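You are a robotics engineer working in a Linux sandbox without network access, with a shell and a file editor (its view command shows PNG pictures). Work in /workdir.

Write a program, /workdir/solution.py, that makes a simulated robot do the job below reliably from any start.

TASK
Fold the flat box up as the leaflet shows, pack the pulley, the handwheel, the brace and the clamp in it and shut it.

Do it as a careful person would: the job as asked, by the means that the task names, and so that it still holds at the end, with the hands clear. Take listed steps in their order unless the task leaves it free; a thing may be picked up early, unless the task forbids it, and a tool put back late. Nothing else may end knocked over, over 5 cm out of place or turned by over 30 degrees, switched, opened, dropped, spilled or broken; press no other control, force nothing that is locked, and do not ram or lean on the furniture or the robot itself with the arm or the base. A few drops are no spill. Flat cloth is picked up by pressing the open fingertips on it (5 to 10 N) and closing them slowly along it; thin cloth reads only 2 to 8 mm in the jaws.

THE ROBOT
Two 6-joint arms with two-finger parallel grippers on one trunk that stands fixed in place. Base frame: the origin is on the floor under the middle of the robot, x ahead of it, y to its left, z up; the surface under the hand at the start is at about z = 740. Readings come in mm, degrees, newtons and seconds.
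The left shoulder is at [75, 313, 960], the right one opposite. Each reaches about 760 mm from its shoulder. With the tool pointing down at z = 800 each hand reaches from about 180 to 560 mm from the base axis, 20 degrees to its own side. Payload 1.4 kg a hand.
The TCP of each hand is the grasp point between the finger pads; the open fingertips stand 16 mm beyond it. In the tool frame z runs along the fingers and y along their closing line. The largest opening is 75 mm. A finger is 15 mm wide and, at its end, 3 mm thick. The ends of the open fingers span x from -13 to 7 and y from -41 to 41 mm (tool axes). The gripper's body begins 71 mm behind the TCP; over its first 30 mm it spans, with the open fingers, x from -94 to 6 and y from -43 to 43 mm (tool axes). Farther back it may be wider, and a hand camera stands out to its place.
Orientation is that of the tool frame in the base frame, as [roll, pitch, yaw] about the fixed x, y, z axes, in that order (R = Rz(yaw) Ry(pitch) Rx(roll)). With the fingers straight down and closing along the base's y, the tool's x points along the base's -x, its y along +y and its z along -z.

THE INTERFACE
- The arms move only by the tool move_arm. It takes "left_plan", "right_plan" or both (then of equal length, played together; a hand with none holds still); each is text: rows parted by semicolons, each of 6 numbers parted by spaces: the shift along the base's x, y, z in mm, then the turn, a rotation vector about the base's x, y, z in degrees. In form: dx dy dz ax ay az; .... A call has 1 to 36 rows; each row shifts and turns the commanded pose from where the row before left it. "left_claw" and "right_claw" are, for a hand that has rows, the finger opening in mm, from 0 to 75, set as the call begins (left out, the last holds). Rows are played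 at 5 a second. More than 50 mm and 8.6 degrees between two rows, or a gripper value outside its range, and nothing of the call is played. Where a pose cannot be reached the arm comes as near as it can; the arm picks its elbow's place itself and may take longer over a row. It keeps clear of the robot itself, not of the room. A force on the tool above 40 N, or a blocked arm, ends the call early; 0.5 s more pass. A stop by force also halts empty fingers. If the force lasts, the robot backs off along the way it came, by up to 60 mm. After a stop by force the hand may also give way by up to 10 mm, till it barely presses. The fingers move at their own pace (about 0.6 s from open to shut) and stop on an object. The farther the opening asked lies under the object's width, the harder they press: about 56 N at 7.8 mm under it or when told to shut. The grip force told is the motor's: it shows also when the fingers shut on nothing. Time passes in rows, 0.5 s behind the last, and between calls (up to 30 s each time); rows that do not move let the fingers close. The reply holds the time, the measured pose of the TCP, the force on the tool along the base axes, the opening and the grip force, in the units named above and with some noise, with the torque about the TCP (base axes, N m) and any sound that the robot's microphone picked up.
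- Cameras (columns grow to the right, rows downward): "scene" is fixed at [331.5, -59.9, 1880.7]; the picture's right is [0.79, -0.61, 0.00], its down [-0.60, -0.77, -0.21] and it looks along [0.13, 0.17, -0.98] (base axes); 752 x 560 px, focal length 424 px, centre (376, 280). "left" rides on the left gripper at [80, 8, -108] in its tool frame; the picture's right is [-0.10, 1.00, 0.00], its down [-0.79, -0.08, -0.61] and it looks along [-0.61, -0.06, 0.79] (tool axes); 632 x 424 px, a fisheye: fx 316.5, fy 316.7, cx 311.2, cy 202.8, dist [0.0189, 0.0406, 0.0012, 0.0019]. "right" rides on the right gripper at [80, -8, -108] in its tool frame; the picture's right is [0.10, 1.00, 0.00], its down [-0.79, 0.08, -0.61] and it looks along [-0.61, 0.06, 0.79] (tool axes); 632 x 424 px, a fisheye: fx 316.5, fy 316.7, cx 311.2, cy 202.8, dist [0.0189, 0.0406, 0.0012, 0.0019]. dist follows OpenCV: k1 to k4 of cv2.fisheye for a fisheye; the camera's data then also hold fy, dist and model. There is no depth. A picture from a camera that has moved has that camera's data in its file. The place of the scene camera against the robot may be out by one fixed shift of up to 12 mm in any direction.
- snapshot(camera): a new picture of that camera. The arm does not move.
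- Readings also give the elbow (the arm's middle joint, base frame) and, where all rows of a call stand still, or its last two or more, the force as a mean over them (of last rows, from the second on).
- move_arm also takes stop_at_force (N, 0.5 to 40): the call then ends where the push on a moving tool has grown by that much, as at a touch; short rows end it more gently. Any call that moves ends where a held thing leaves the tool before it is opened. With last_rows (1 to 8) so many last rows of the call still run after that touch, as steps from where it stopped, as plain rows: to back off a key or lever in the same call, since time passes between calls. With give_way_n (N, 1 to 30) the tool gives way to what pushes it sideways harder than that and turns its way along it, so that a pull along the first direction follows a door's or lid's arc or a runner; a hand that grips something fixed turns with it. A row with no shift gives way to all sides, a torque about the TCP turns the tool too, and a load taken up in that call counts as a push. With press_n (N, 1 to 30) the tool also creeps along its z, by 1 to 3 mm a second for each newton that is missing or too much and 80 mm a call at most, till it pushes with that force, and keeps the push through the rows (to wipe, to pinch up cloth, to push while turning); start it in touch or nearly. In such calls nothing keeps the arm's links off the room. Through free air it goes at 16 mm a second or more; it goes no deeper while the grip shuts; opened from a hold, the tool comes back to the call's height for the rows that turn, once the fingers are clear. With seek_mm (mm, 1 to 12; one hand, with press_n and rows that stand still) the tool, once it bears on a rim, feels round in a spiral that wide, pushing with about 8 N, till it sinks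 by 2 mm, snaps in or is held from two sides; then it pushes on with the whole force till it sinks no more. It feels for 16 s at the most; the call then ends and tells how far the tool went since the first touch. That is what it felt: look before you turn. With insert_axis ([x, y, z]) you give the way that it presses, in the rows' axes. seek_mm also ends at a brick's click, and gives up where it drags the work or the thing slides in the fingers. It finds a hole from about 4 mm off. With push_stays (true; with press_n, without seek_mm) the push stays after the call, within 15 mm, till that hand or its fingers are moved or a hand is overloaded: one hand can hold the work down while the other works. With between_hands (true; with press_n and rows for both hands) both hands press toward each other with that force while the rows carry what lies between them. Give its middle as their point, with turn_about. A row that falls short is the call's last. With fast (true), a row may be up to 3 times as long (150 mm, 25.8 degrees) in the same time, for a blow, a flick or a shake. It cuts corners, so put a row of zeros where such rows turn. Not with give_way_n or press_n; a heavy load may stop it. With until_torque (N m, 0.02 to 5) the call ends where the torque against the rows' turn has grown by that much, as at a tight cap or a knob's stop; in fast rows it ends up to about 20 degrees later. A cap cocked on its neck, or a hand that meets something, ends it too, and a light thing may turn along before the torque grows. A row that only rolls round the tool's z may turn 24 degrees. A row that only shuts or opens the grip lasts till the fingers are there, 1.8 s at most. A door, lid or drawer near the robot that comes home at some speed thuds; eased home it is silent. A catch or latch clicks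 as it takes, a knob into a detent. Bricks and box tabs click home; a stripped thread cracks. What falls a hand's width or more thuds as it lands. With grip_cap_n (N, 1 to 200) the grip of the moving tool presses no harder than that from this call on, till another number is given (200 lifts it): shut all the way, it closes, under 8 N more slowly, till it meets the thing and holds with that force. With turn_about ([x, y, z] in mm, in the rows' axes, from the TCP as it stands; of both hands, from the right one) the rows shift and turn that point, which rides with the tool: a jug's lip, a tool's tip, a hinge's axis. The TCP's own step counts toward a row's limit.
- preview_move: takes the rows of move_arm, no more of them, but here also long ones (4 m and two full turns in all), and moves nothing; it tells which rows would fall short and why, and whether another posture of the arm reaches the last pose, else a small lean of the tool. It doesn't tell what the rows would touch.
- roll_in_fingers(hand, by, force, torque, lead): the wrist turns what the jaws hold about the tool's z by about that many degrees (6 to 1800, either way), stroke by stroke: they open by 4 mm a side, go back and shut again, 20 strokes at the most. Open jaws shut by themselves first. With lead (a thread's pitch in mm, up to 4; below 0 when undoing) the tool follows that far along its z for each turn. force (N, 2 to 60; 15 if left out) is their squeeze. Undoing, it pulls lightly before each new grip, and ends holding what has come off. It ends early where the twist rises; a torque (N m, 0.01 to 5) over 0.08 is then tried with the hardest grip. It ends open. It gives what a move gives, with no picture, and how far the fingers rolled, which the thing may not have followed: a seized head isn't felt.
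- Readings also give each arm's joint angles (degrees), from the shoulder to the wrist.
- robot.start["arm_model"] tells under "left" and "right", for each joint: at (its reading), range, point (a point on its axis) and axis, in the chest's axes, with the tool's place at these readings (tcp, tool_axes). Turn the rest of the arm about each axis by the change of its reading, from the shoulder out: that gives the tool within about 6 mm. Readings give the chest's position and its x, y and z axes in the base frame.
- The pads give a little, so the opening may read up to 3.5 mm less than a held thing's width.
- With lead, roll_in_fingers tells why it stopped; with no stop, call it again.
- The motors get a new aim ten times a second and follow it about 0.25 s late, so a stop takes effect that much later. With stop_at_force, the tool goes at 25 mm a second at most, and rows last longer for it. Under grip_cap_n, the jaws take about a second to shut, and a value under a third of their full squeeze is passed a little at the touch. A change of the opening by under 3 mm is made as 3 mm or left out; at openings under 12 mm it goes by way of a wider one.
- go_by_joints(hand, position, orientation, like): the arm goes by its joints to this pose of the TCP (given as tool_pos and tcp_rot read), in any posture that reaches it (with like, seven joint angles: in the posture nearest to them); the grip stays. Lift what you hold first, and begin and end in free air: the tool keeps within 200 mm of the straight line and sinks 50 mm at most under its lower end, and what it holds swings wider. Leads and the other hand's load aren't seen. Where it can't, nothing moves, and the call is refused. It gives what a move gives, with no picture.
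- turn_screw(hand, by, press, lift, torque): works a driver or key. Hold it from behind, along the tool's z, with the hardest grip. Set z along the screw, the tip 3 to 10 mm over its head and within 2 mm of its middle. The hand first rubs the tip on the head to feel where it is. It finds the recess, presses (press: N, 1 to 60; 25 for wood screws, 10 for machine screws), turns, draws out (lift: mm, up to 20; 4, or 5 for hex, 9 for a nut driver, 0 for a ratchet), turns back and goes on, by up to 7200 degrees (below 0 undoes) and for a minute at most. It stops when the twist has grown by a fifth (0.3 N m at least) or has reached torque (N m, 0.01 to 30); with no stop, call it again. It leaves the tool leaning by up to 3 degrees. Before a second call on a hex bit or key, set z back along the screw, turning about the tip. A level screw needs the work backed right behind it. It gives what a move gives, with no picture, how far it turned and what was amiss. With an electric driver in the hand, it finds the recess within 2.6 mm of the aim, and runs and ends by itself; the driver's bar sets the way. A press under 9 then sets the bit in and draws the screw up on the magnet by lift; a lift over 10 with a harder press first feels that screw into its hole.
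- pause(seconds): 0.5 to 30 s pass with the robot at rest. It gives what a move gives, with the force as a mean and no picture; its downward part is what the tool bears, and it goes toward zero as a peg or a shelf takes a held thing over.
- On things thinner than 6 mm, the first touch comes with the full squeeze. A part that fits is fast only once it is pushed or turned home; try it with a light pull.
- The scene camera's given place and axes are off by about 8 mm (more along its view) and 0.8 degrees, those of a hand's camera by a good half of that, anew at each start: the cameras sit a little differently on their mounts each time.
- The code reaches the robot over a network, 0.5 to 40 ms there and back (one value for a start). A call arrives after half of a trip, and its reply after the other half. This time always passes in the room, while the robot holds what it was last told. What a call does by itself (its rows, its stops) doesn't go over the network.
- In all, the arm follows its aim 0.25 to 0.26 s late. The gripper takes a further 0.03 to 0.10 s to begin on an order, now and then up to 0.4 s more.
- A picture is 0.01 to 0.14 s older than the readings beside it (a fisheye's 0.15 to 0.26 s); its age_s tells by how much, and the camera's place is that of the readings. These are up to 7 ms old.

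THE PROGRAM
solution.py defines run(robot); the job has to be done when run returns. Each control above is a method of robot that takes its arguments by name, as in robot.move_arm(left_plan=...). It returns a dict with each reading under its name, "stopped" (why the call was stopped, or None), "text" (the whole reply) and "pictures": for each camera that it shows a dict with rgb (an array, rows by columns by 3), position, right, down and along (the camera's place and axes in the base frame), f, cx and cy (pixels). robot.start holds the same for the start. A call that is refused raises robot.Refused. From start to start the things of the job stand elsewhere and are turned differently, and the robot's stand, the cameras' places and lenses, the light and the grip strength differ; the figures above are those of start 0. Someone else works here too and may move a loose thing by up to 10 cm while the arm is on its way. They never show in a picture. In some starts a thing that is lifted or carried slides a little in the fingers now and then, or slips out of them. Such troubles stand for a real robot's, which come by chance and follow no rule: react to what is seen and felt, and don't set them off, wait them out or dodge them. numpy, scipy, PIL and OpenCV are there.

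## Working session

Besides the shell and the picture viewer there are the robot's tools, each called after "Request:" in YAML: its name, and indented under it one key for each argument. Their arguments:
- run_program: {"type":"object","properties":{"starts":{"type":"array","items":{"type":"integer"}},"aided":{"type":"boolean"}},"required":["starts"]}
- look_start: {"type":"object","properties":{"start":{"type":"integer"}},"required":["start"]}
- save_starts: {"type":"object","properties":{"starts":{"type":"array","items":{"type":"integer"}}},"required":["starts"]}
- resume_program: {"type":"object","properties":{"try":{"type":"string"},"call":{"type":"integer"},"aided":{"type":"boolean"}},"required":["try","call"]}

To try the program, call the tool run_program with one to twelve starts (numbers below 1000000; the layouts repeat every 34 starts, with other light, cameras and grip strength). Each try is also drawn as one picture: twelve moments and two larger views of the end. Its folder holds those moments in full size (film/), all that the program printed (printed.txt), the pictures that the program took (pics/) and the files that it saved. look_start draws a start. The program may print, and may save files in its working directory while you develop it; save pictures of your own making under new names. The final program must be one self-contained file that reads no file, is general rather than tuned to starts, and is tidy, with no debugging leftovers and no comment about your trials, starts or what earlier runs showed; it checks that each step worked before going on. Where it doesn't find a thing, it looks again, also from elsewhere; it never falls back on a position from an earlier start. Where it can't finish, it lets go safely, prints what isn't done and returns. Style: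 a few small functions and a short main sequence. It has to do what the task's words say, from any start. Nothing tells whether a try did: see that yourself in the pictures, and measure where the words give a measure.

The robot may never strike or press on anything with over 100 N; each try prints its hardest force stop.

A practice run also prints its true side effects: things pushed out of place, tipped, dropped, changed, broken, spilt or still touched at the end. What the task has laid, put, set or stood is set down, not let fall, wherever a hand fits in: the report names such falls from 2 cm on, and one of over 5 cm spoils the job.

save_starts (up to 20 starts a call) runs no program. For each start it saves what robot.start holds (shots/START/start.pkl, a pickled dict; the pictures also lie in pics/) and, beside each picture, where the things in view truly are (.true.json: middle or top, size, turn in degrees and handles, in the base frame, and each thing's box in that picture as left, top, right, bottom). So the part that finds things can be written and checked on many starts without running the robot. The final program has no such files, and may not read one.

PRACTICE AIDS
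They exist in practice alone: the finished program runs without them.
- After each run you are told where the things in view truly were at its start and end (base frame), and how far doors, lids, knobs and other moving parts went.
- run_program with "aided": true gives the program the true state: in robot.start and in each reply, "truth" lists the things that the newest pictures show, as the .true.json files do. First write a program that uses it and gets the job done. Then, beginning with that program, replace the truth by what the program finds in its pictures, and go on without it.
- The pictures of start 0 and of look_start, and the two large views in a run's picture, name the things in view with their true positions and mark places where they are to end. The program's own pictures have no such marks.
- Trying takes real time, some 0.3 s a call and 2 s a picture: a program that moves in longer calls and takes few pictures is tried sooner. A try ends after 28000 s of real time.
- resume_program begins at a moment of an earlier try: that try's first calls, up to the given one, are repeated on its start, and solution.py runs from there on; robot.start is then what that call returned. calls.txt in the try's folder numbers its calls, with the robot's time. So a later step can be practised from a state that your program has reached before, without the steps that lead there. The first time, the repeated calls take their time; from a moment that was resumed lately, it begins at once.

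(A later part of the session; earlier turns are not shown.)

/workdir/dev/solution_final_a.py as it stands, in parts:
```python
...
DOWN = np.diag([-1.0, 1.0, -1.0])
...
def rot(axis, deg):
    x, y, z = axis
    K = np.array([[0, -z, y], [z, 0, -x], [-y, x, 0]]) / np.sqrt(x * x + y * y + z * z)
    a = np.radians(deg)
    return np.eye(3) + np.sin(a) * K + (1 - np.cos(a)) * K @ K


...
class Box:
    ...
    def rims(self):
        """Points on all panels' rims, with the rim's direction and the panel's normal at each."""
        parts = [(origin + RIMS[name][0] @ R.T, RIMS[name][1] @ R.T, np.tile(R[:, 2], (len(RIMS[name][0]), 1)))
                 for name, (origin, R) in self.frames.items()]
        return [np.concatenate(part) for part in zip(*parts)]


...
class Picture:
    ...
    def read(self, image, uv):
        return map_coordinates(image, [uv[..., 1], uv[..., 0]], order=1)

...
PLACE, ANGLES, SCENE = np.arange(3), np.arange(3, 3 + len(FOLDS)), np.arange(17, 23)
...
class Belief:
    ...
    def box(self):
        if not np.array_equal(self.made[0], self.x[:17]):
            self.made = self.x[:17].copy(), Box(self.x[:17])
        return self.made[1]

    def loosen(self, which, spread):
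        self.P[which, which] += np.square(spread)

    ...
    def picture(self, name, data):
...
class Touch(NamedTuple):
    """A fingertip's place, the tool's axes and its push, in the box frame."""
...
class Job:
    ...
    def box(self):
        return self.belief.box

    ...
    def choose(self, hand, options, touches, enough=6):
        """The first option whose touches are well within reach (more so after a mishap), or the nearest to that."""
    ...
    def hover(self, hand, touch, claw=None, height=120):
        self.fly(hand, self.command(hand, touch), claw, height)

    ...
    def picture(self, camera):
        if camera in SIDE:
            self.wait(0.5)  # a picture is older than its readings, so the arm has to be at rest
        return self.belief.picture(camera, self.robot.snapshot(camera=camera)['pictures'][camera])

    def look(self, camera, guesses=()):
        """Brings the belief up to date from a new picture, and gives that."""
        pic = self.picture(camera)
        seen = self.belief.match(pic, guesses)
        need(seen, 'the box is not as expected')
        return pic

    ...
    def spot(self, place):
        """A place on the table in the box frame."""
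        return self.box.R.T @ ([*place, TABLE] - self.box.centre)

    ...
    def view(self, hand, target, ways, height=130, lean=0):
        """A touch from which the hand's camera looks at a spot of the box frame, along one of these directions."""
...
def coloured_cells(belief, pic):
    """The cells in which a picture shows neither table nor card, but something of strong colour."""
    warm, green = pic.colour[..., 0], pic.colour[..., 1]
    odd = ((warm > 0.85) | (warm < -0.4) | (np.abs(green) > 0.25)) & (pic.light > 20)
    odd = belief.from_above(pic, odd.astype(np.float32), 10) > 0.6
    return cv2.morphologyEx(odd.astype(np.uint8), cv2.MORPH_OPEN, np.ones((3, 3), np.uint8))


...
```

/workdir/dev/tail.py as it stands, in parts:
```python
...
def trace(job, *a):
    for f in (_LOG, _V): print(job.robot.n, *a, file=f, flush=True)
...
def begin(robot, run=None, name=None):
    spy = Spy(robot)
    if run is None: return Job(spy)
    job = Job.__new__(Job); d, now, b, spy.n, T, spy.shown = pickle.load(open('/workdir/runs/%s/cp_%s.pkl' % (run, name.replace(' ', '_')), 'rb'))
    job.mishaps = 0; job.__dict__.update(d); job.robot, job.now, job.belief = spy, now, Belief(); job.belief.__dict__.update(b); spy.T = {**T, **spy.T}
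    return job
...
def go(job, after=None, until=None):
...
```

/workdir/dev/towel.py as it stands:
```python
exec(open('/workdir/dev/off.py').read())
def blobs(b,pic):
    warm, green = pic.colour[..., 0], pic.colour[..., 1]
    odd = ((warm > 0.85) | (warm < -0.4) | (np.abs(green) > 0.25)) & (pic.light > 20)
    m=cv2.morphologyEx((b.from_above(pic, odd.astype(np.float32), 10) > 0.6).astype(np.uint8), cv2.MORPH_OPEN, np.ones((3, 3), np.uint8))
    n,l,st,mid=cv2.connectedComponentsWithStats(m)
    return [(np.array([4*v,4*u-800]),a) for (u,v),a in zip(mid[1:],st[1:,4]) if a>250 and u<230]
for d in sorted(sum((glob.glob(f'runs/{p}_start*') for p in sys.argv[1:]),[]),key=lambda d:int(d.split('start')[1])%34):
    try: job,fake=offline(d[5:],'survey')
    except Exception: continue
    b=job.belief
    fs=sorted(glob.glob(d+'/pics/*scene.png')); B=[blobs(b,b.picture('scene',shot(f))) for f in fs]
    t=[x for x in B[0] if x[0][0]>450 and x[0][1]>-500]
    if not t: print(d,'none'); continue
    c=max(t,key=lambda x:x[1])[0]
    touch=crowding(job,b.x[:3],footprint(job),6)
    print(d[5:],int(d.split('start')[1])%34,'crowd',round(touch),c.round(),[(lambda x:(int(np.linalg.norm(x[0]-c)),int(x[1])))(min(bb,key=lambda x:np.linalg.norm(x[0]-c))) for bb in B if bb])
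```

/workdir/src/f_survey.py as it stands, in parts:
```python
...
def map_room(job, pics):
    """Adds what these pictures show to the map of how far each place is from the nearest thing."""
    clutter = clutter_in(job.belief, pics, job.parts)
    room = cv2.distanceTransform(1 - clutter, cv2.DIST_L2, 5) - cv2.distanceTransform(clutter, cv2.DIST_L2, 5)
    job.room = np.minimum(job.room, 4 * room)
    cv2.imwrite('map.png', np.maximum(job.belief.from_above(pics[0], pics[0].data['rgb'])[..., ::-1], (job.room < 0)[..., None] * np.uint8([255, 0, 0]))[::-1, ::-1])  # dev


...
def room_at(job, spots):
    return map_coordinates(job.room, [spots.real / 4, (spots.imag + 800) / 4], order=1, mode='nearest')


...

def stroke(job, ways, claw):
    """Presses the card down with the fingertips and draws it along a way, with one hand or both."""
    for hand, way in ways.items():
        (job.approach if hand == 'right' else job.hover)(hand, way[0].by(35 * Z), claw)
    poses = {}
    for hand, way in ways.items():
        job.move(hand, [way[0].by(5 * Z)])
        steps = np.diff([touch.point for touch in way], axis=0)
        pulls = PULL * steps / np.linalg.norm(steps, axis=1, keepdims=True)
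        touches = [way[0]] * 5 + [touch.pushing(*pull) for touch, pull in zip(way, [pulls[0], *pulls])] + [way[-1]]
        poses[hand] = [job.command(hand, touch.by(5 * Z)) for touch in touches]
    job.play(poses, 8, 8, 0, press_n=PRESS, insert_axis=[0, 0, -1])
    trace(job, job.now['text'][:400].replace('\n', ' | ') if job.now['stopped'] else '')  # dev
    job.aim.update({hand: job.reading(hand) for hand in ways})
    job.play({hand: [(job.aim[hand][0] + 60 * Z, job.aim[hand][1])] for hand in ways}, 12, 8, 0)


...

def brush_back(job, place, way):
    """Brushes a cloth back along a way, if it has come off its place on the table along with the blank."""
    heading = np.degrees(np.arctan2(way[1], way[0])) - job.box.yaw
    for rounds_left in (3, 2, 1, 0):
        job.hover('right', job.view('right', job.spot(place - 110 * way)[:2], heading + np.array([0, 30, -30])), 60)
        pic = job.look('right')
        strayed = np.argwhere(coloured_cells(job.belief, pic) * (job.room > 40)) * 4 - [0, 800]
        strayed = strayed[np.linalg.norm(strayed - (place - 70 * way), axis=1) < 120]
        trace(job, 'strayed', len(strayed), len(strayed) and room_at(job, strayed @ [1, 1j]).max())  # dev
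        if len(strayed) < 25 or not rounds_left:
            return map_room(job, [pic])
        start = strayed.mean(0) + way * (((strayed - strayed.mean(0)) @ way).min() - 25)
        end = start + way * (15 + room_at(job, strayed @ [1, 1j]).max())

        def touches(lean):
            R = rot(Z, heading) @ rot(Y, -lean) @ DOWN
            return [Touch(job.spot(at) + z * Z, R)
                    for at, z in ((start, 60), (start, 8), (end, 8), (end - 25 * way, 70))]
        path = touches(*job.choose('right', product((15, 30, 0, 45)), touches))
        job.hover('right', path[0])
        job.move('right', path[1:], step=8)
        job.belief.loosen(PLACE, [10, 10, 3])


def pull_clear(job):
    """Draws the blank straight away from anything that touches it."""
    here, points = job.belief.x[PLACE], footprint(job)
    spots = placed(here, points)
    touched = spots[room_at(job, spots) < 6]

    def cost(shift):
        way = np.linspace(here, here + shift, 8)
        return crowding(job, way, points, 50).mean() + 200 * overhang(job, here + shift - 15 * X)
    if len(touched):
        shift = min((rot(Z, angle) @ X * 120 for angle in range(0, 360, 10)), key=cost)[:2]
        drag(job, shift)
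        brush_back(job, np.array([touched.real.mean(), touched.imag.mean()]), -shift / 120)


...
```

```bash
cd /workdir; cat dev/tail.py | head -150; cat dev/e127.py; cat dev/off.py; grep -n "def from_above" -A 14 solution.py; python3 dev/towel.py 124 128 117 2>&1 | tail -40
```

```text
# ================= development harness
import pickle, time
np.set_printoptions(precision=1, suppress=True, linewidth=200)
_LOG = open('log.txt', 'w'); _V = open('moves.txt', 'w')
TRUE = {'front': 'front wall', 'rim': 'wall top', 'inner': 'inner wall', 'back': 'back wall', 'lid': 'lid', 'flap': 'lid flap', 'near side': 'right side', 'far side': 'left side',
        'near wing': 'right lid wing', 'far wing': 'left lid wing', 'near front ear': 'right front ear', 'far front ear': 'left front ear', 'near back ear': 'right back ear', 'far back ear': 'left back ear'}
class Spy:
    def __init__(s, robot): s.r = robot; s.start = robot.start; s.n = 0; s.T = {}; s.shown = {}; s.log = []; s.take(robot.start); s.Refused = robot.Refused
    def take(s, rep):
        new = {t['name']: t for t in rep.get('truth', [])}; s.T.update(new); s.t = rep.get('time_s', getattr(s, 't', 0))
        if 'flat box' in new: s.new = new
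    def __getattr__(s, name):
        if name.startswith('_') or name == 'new': raise AttributeError(name)
        def call(**k):
            rep = getattr(s.r, name)(**k); s.n += 1; s.take(rep); return rep
        return call
    def folds(s): return {k: s.T['flat box ' + v]['now'] for k, v in TRUE.items() if 'flat box ' + v in s.T}
    def place(s):
        if not hasattr(s, 'new'): return np.zeros(3)
        b = s.new['flat box']; c = complex(*b['centre'][:2]); M = {'right side': 96.5, 'left side': -96.5, 'front wall': -84j, 'back wall': 84j}
        P = np.array([(v, complex(*s.new['flat box ' + n]['pivot'][:2])) for n, v in M.items() if 'flat box ' + n in s.new] + [(0, c)])
        if len(P) < 4: return np.array([c.real, c.imag, b['yaw']])
        m = P.mean(0); e = np.sum((P[:, 1] - m[1]) * np.conj(P[:, 0] - m[0])); e /= abs(e); c = m[1] - e * m[0]
        return np.array([c.real, c.imag, np.degrees(np.angle(e))])
    def changes(s):
        ch = {k: round(v) for k, v in s.folds().items() if abs(v - s.shown.get(k, 0)) > 1.5}; s.shown.update(ch); return ch or ''
def trace(job, *a):
    for f in (_LOG, _V): print(job.robot.n, *a, file=f, flush=True)
def trace_move(job, ways):
    import sys
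    f = sys._getframe(2)
    while f.f_code.co_name in ('move', 'fly', 'hover', 'home', 'play', 'approach'): f = f.f_back
    extra = [l.strip()[:110] for l in job.now['text'].split('\n') if 'reach' in l or 'heard' in l]; ch = job.robot.changes()
    for h in ways:
        q, qa = ik(h, *job.reading(h))[0], ik(h, *job.aim[h])[0]
        job.robot.log.append((job.robot.n, f.f_code.co_name, h, q, qa, job.now[h + '_contact_force'], job.tip(h)))
        print(job.robot.n, f.f_code.co_name, h[0], job.tip(h).round().astype(int), 'F', job.push(h).round().astype(int), 'w', job.width(h), 'g', round(job.grip(h)), (job.now['stopped'] or '')[:70], extra or '', ch, file=_V, flush=True)
    if job.now['stopped'] or any('reach' in e for e in extra): print(job.robot.n, f.f_code.co_name, 'STOP', (job.now['stopped'] or '')[:70], extra or '', file=_LOG, flush=True)
def trace_look(job, what):
    e = job.belief.x[:3] - job.robot.place(); e[2] = wrap(e[2]); F = job.robot.folds()
    print(job.robot.n, 'look', what, job.belief.x[:3], 'err', e, {k: (round(v), round(F[k])) for k, v in job.box.fold.items() if k in F and abs(v - F[k]) > 3} or '', file=_V, flush=True)
def checkpoint(job, name):
    spy = job.robot
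    pickle.dump(({**{k: v for k, v in job.__dict__.items() if k not in ('robot', 'now', 'belief')}, 'places': {tuple(k): v for k, v in job.places.items()}}, {k: v for k, v in job.now.items() if k != 'pictures'}, {k: v for k, v in job.belief.__dict__.items() if k != 'made'}, spy.n, spy.T, spy.shown), open('cp_%s.pkl' % name.replace(' ', '_'), 'wb'))
    pickle.dump(spy.log, open('log.pkl', 'wb'))
    trace(job, '== %s t=%.0f' % (name, spy.t), spy.place(), {k: round(v) for k, v in spy.folds().items() if abs(v) > 3})
def begin(robot, run=None, name=None):
    spy = Spy(robot)
    if run is None: return Job(spy)
    job = Job.__new__(Job); d, now, b, spy.n, T, spy.shown = pickle.load(open('/workdir/runs/%s/cp_%s.pkl' % (run, name.replace(' ', '_')), 'rb'))
    job.mishaps = 0; job.__dict__.update(d); job.robot, job.now, job.belief = spy, now, Belief(); job.belief.__dict__.update(b); spy.T = {**T, **spy.T}
    return job
def brief(v): return v if isinstance(v, str) else [brief(u) for u in v] if np.iterable(v) else round(float(v), 2) if 0 < abs(v) < 1 else round(float(v))
def trace_choice(job, hand, best):
    import sys
    name = sys._getframe(2).f_code.co_name
    if name not in ('view', 'drag') or best[0] < 5: print(job.robot.n, 'choose', name, hand[0], brief(best[1]), round(best[0]), file=_V, flush=True)
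def guarded(job, *steps):
    try:
        for name, step in steps: step(); checkpoint(job, name)
    except Failed as e: trace(job, 'FAILED', e); checkpoint(job, 'failed')
def go(job, after=None, until=None):
    names = [title(*s[1:]) for s in STEPS]; todo = STEPS[names.index(after) + 1 if after else 0:names.index(until) + 1 if until else None]
    job.__dict__.setdefault('places', {})
    try:
        for s in todo: attempt(job, *s); checkpoint(job, title(*s[1:]))
        trace(job, 'ALL DONE')
    except Failed as e: trace(job, 'FAILED', e); checkpoint(job, 'failed')
    except Exception:
        import traceback; trace(job, 'CRASH', traceback.format_exc())
    try: withdraw(job)
    except Failed as e: trace(job, 'HANDS NOT CLEAR', e)
def run(robot):
    job = begin(robot, '126_start1380', 'pack handwheel')
    go(job, 'pack handwheel')
"""offline helpers: exec'd after the sources"""
import glob, json, pickle, os, sys
os.chdir('/tmp')
for f in sorted(glob.glob('/workdir/src/*.py')): exec(open(f).read())
exec(open('/workdir/dev/tail.py').read())
os.chdir('/workdir')
_LOG = _V = sys.stdout
def shot(path):
    d = json.load(open(path[:-4] + '.json')); d['rgb'] = cv2.imread(path)[..., ::-1].copy(); return d
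class Fake:
    Refused = Exception; start = {}
    def snapshot(s, camera): return {'pictures': {camera: shot(s.path)}}
def offline(run, name):
    fake = Fake(); return begin(fake, run, name), fake
def overlay(job, pic, name='view/o.jpg'):
    im = np.ascontiguousarray(pic.data['rgb'][..., ::-1]); im = cv2.resize(im, None, fx=2, fy=2)
    for u, v in job.belief.project(pic, job.box.rims()[0]): cv2.circle(im, (int(2 * u + 1), int(2 * v + 1)), 1, (0, 0, 255), -1)
    cv2.imwrite(name, im); return im
452:    def from_above(self, pic, image, height=3.0):
453-        """A picture's layer laid out on the table: 4 mm cells, rows along x from 0, columns along y from -800."""
454-        xs, ys = np.meshgrid(np.arange(0, 1000, 4.0), np.arange(-800, 600, 4.0), indexing='ij')
455-        uv = self.project(pic, np.dstack([xs, ys, np.full_like(xs, TABLE + height)])).astype(np.float32)
456-        return cv2.remap(image, uv[..., 0], uv[..., 1], cv2.INTER_LINEAR)
457-
458-    def search(self, pics, turns):
459-        """Set the box's place to where, among these turns, its shape covers the most card in the pictures."""
460-        kind = np.clip(sum(self.from_above(pic, pic.kind) for pic in pics), -1, 1)
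461-        kind, best = np.pad(kind, 90), (-np.inf,)
462-        for yaw in turns:
463-            box = Box(np.r_[self.x[:2], yaw, self.x[ANGLES]])
464-            points, eye = box.rims()[0], self.camera(pics[0])[0]
465-            points = eye + (points - eye) * (eye[2] - TABLE - 3) / (eye[2] - points[:, 2:])
466-            corners = np.round((points - box.centre)[:, 1::-1] / 4 + 90).astype(np.int32)
117_start306 0 crowd 206 [ 758. -218.] [(0, 993), (0, 997), (8, 904), (8, 899), (0, 996), (8, 902)]
117_start307 1 crowd 0 [ 755. -260.] [(0, 1084), (0, 1075), (0, 1079), (0, 1078), (0, 1074), (0, 1075)]
117_start308 2 crowd 0 [ 649. -236.] [(0, 675), (8, 484), (7, 492), (7, 495), (8, 483)]
124_start1363 3 crowd 0 [673. -86.] [(0, 1459), (0, 1453), (0, 1456), (0, 1449), (0, 1443), (0, 1447)]
117_start309 3 crowd 0 [665. -68.] [(0, 970), (0, 963), (0, 964), (0, 965), (0, 969), (0, 967)]
117_start310 4 crowd 1333 [ 708. -217.] [(0, 973), (8, 879), (7, 886), (0, 964), (9, 967), (7, 1062), (7, 1066)]
124_start1366 6 crowd 0 [ 817. -171.] [(0, 832), (0, 833), (0, 831), (0, 835), (0, 836), (0, 834)]
124_start1369 9 crowd 0 [ 656. -266.] [(0, 1044), (0, 1062), (0, 1044), (1, 1060), (0, 1043)]
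124_start1372 12 crowd 1121 [ 651. -110.] [(0, 1097), (0, 1098), (0, 1091), (0, 1095), (1, 1093)]
124_start1376 16 crowd 436 [714. -75.] [(0, 837), (0, 820), (0, 824), (0, 822), (0, 827), (0, 832)]
117_start222 18 crowd 0 [ 749. -270.] [(0, 968), (0, 972), (0, 970), (0, 968), (0, 963), (0, 965), (0, 961), (0, 962), (0, 963)]
runs/124_start1383 none
124_start1384 24 crowd 0 [ 801. -227.] [(0, 844), (0, 842), (0, 841), (0, 837), (0, 841)]
124_start1385 25 crowd 0 [720. -57.] [(0, 1073), (0, 1067), (0, 1069), (0, 1070), (0, 1065)]
124_start1386 26 crowd 1397 [ 758. -118.] [(0, 1104), (0, 1104), (0, 1104), (0, 1101), (8, 1264), (8, 1257)]
117_start300 28 crowd 0 [ 697. -218.] [(0, 1055), (0, 1042), (0, 1044), (0, 1048), (0, 1043), (0, 1049)]
124_start1389 29 crowd 1871 [ 709. -273.] [(0, 886), (0, 874), (0, 880), (0, 879), (19, 1162), (19, 1160), (19, 1160), (19, 1162)]
117_start301 29 crowd 1824 [ 706. -265.] [(0, 1015), (0, 1020), (0, 1012), (0, 1021), (6, 1433), (7, 1420), (7, 1429), (7, 1423)]
117_start302 30 crowd 210 [ 708. -213.] [(0, 950), (7, 869), (0, 952), (7, 865)]
117_start303 31 crowd 0 [ 713. -112.] [(0, 1045), (0, 1034), (0, 1048), (0, 1046), (0, 1032)]
124_start1392 32 crowd 1181 [ 758. -161.] [(0, 1078), (0, 1080), (0, 1074), (0, 1076), (5, 1155), (6, 1143)]
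117_start304 32 crowd 564 [ 762. -162.] [(0, 1092), (0, 1101), (0, 1097), (0, 1098), (6, 1204), (4, 1185)]
124_start1393 33 crowd 3131 [ 643. -228.] [(0, 885), (0, 895), (0, 884), (0, 889)]
117_start305 33 crowd 3077 [ 639. -222.] [(0, 832), (0, 847), (0, 843), (1, 843), (2, 1392)]
```

```bash
cd /workdir; cp -r src dev/src_r128; python3 - <<'E'
p='src/f_survey.py'
s=open(p).read()
a=s.index('def brush_back'); b=s.index('def pull_clear')
new='''def strayed_cloth(job, pic, around):
    """The places around a point, beside the blank, where a picture shows cloth that lay elsewhere before."""
    places = np.argwhere(coloured_cells(job.belief, pic) * (job.room > 35)) * 4.0 - [0, 800]
    blank = cv2.convexHull(job.box.rims()[0][:, :2].astype(np.float32))
    return np.array([place for place in places[np.linalg.norm(places - around, axis=1) < 120]
                     if cv2.pointPolygonTest(blank, tuple(place), True) < -8])


def brush_back(job, place, way):
    """Brushes a cloth back along a way, if it has come off its place on the table along with the blank."""
    heading = np.degrees(np.arctan2(way[1], way[0])) - job.box.yaw
    for rounds_left in (3, 2, 1, 0):
        job.hover('right', job.view('right', job.spot(place - 110 * way)[:2], heading + np.array([0, 30, -30])), 75)
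        pic = job.look('right')
        strayed = strayed_cloth(job, pic, place - 70 * way)
        trace(job, 'strayed', len(strayed))  # dev
        if len(strayed) < 25 or not rounds_left:
            return map_room(job, [pic])
        start = strayed[strayed @ way < np.percentile(strayed @ way, 3) + 30].mean(0)
        length = room_at(job, np.array([start @ [1, 1j]]))[0] + 15
        trace(job, 'brush', start, length)  # dev

        def touches(lean):
            R = rot(Z, heading) @ rot(Y, -lean) @ DOWN
            return [Touch(job.spot(start + k * length * way) + 3 * Z, R) for k in (0, 0.5, 1)]
        stroke(job, {'right': touches(*job.choose('right', product((15, 30, 0, 45)), touches))}, 32, None)
        job.belief.loosen(PLACE, [10, 10, 3])


'''
s=s[:a]+new+s[b:]
s=s.replace('''def stroke(job, ways, claw):
    """Presses the card down with the fingertips and draws it along a way, with one hand or both."""
    for hand, way in ways.items():
        (job.approach if hand == 'right' else job.hover)''','''def stroke(job, ways, claw, looking='right'):
    """Presses card or cloth down with the fingertips and draws it along a way, with one hand or both."""
    for hand, way in ways.items():
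        (job.approach if hand == looking else job.hover)''')
open(p,'w').write(s)
E
cat > dev/e129.py <<'E'
def run(robot):
    job = begin(robot)
    go(job, until='calibrate left')
    job.picture('scene')
E
sh dev/mk.sh dev/e129.py; python3 -c "
print([34*k+33 for k in range(10,18)],[34*k+29 for k in (10,11)],34*10+26,34*10+4)"
```

```text
[373, 407, 441, 475, 509, 543, 577, 611] [369, 403] 366 344
```

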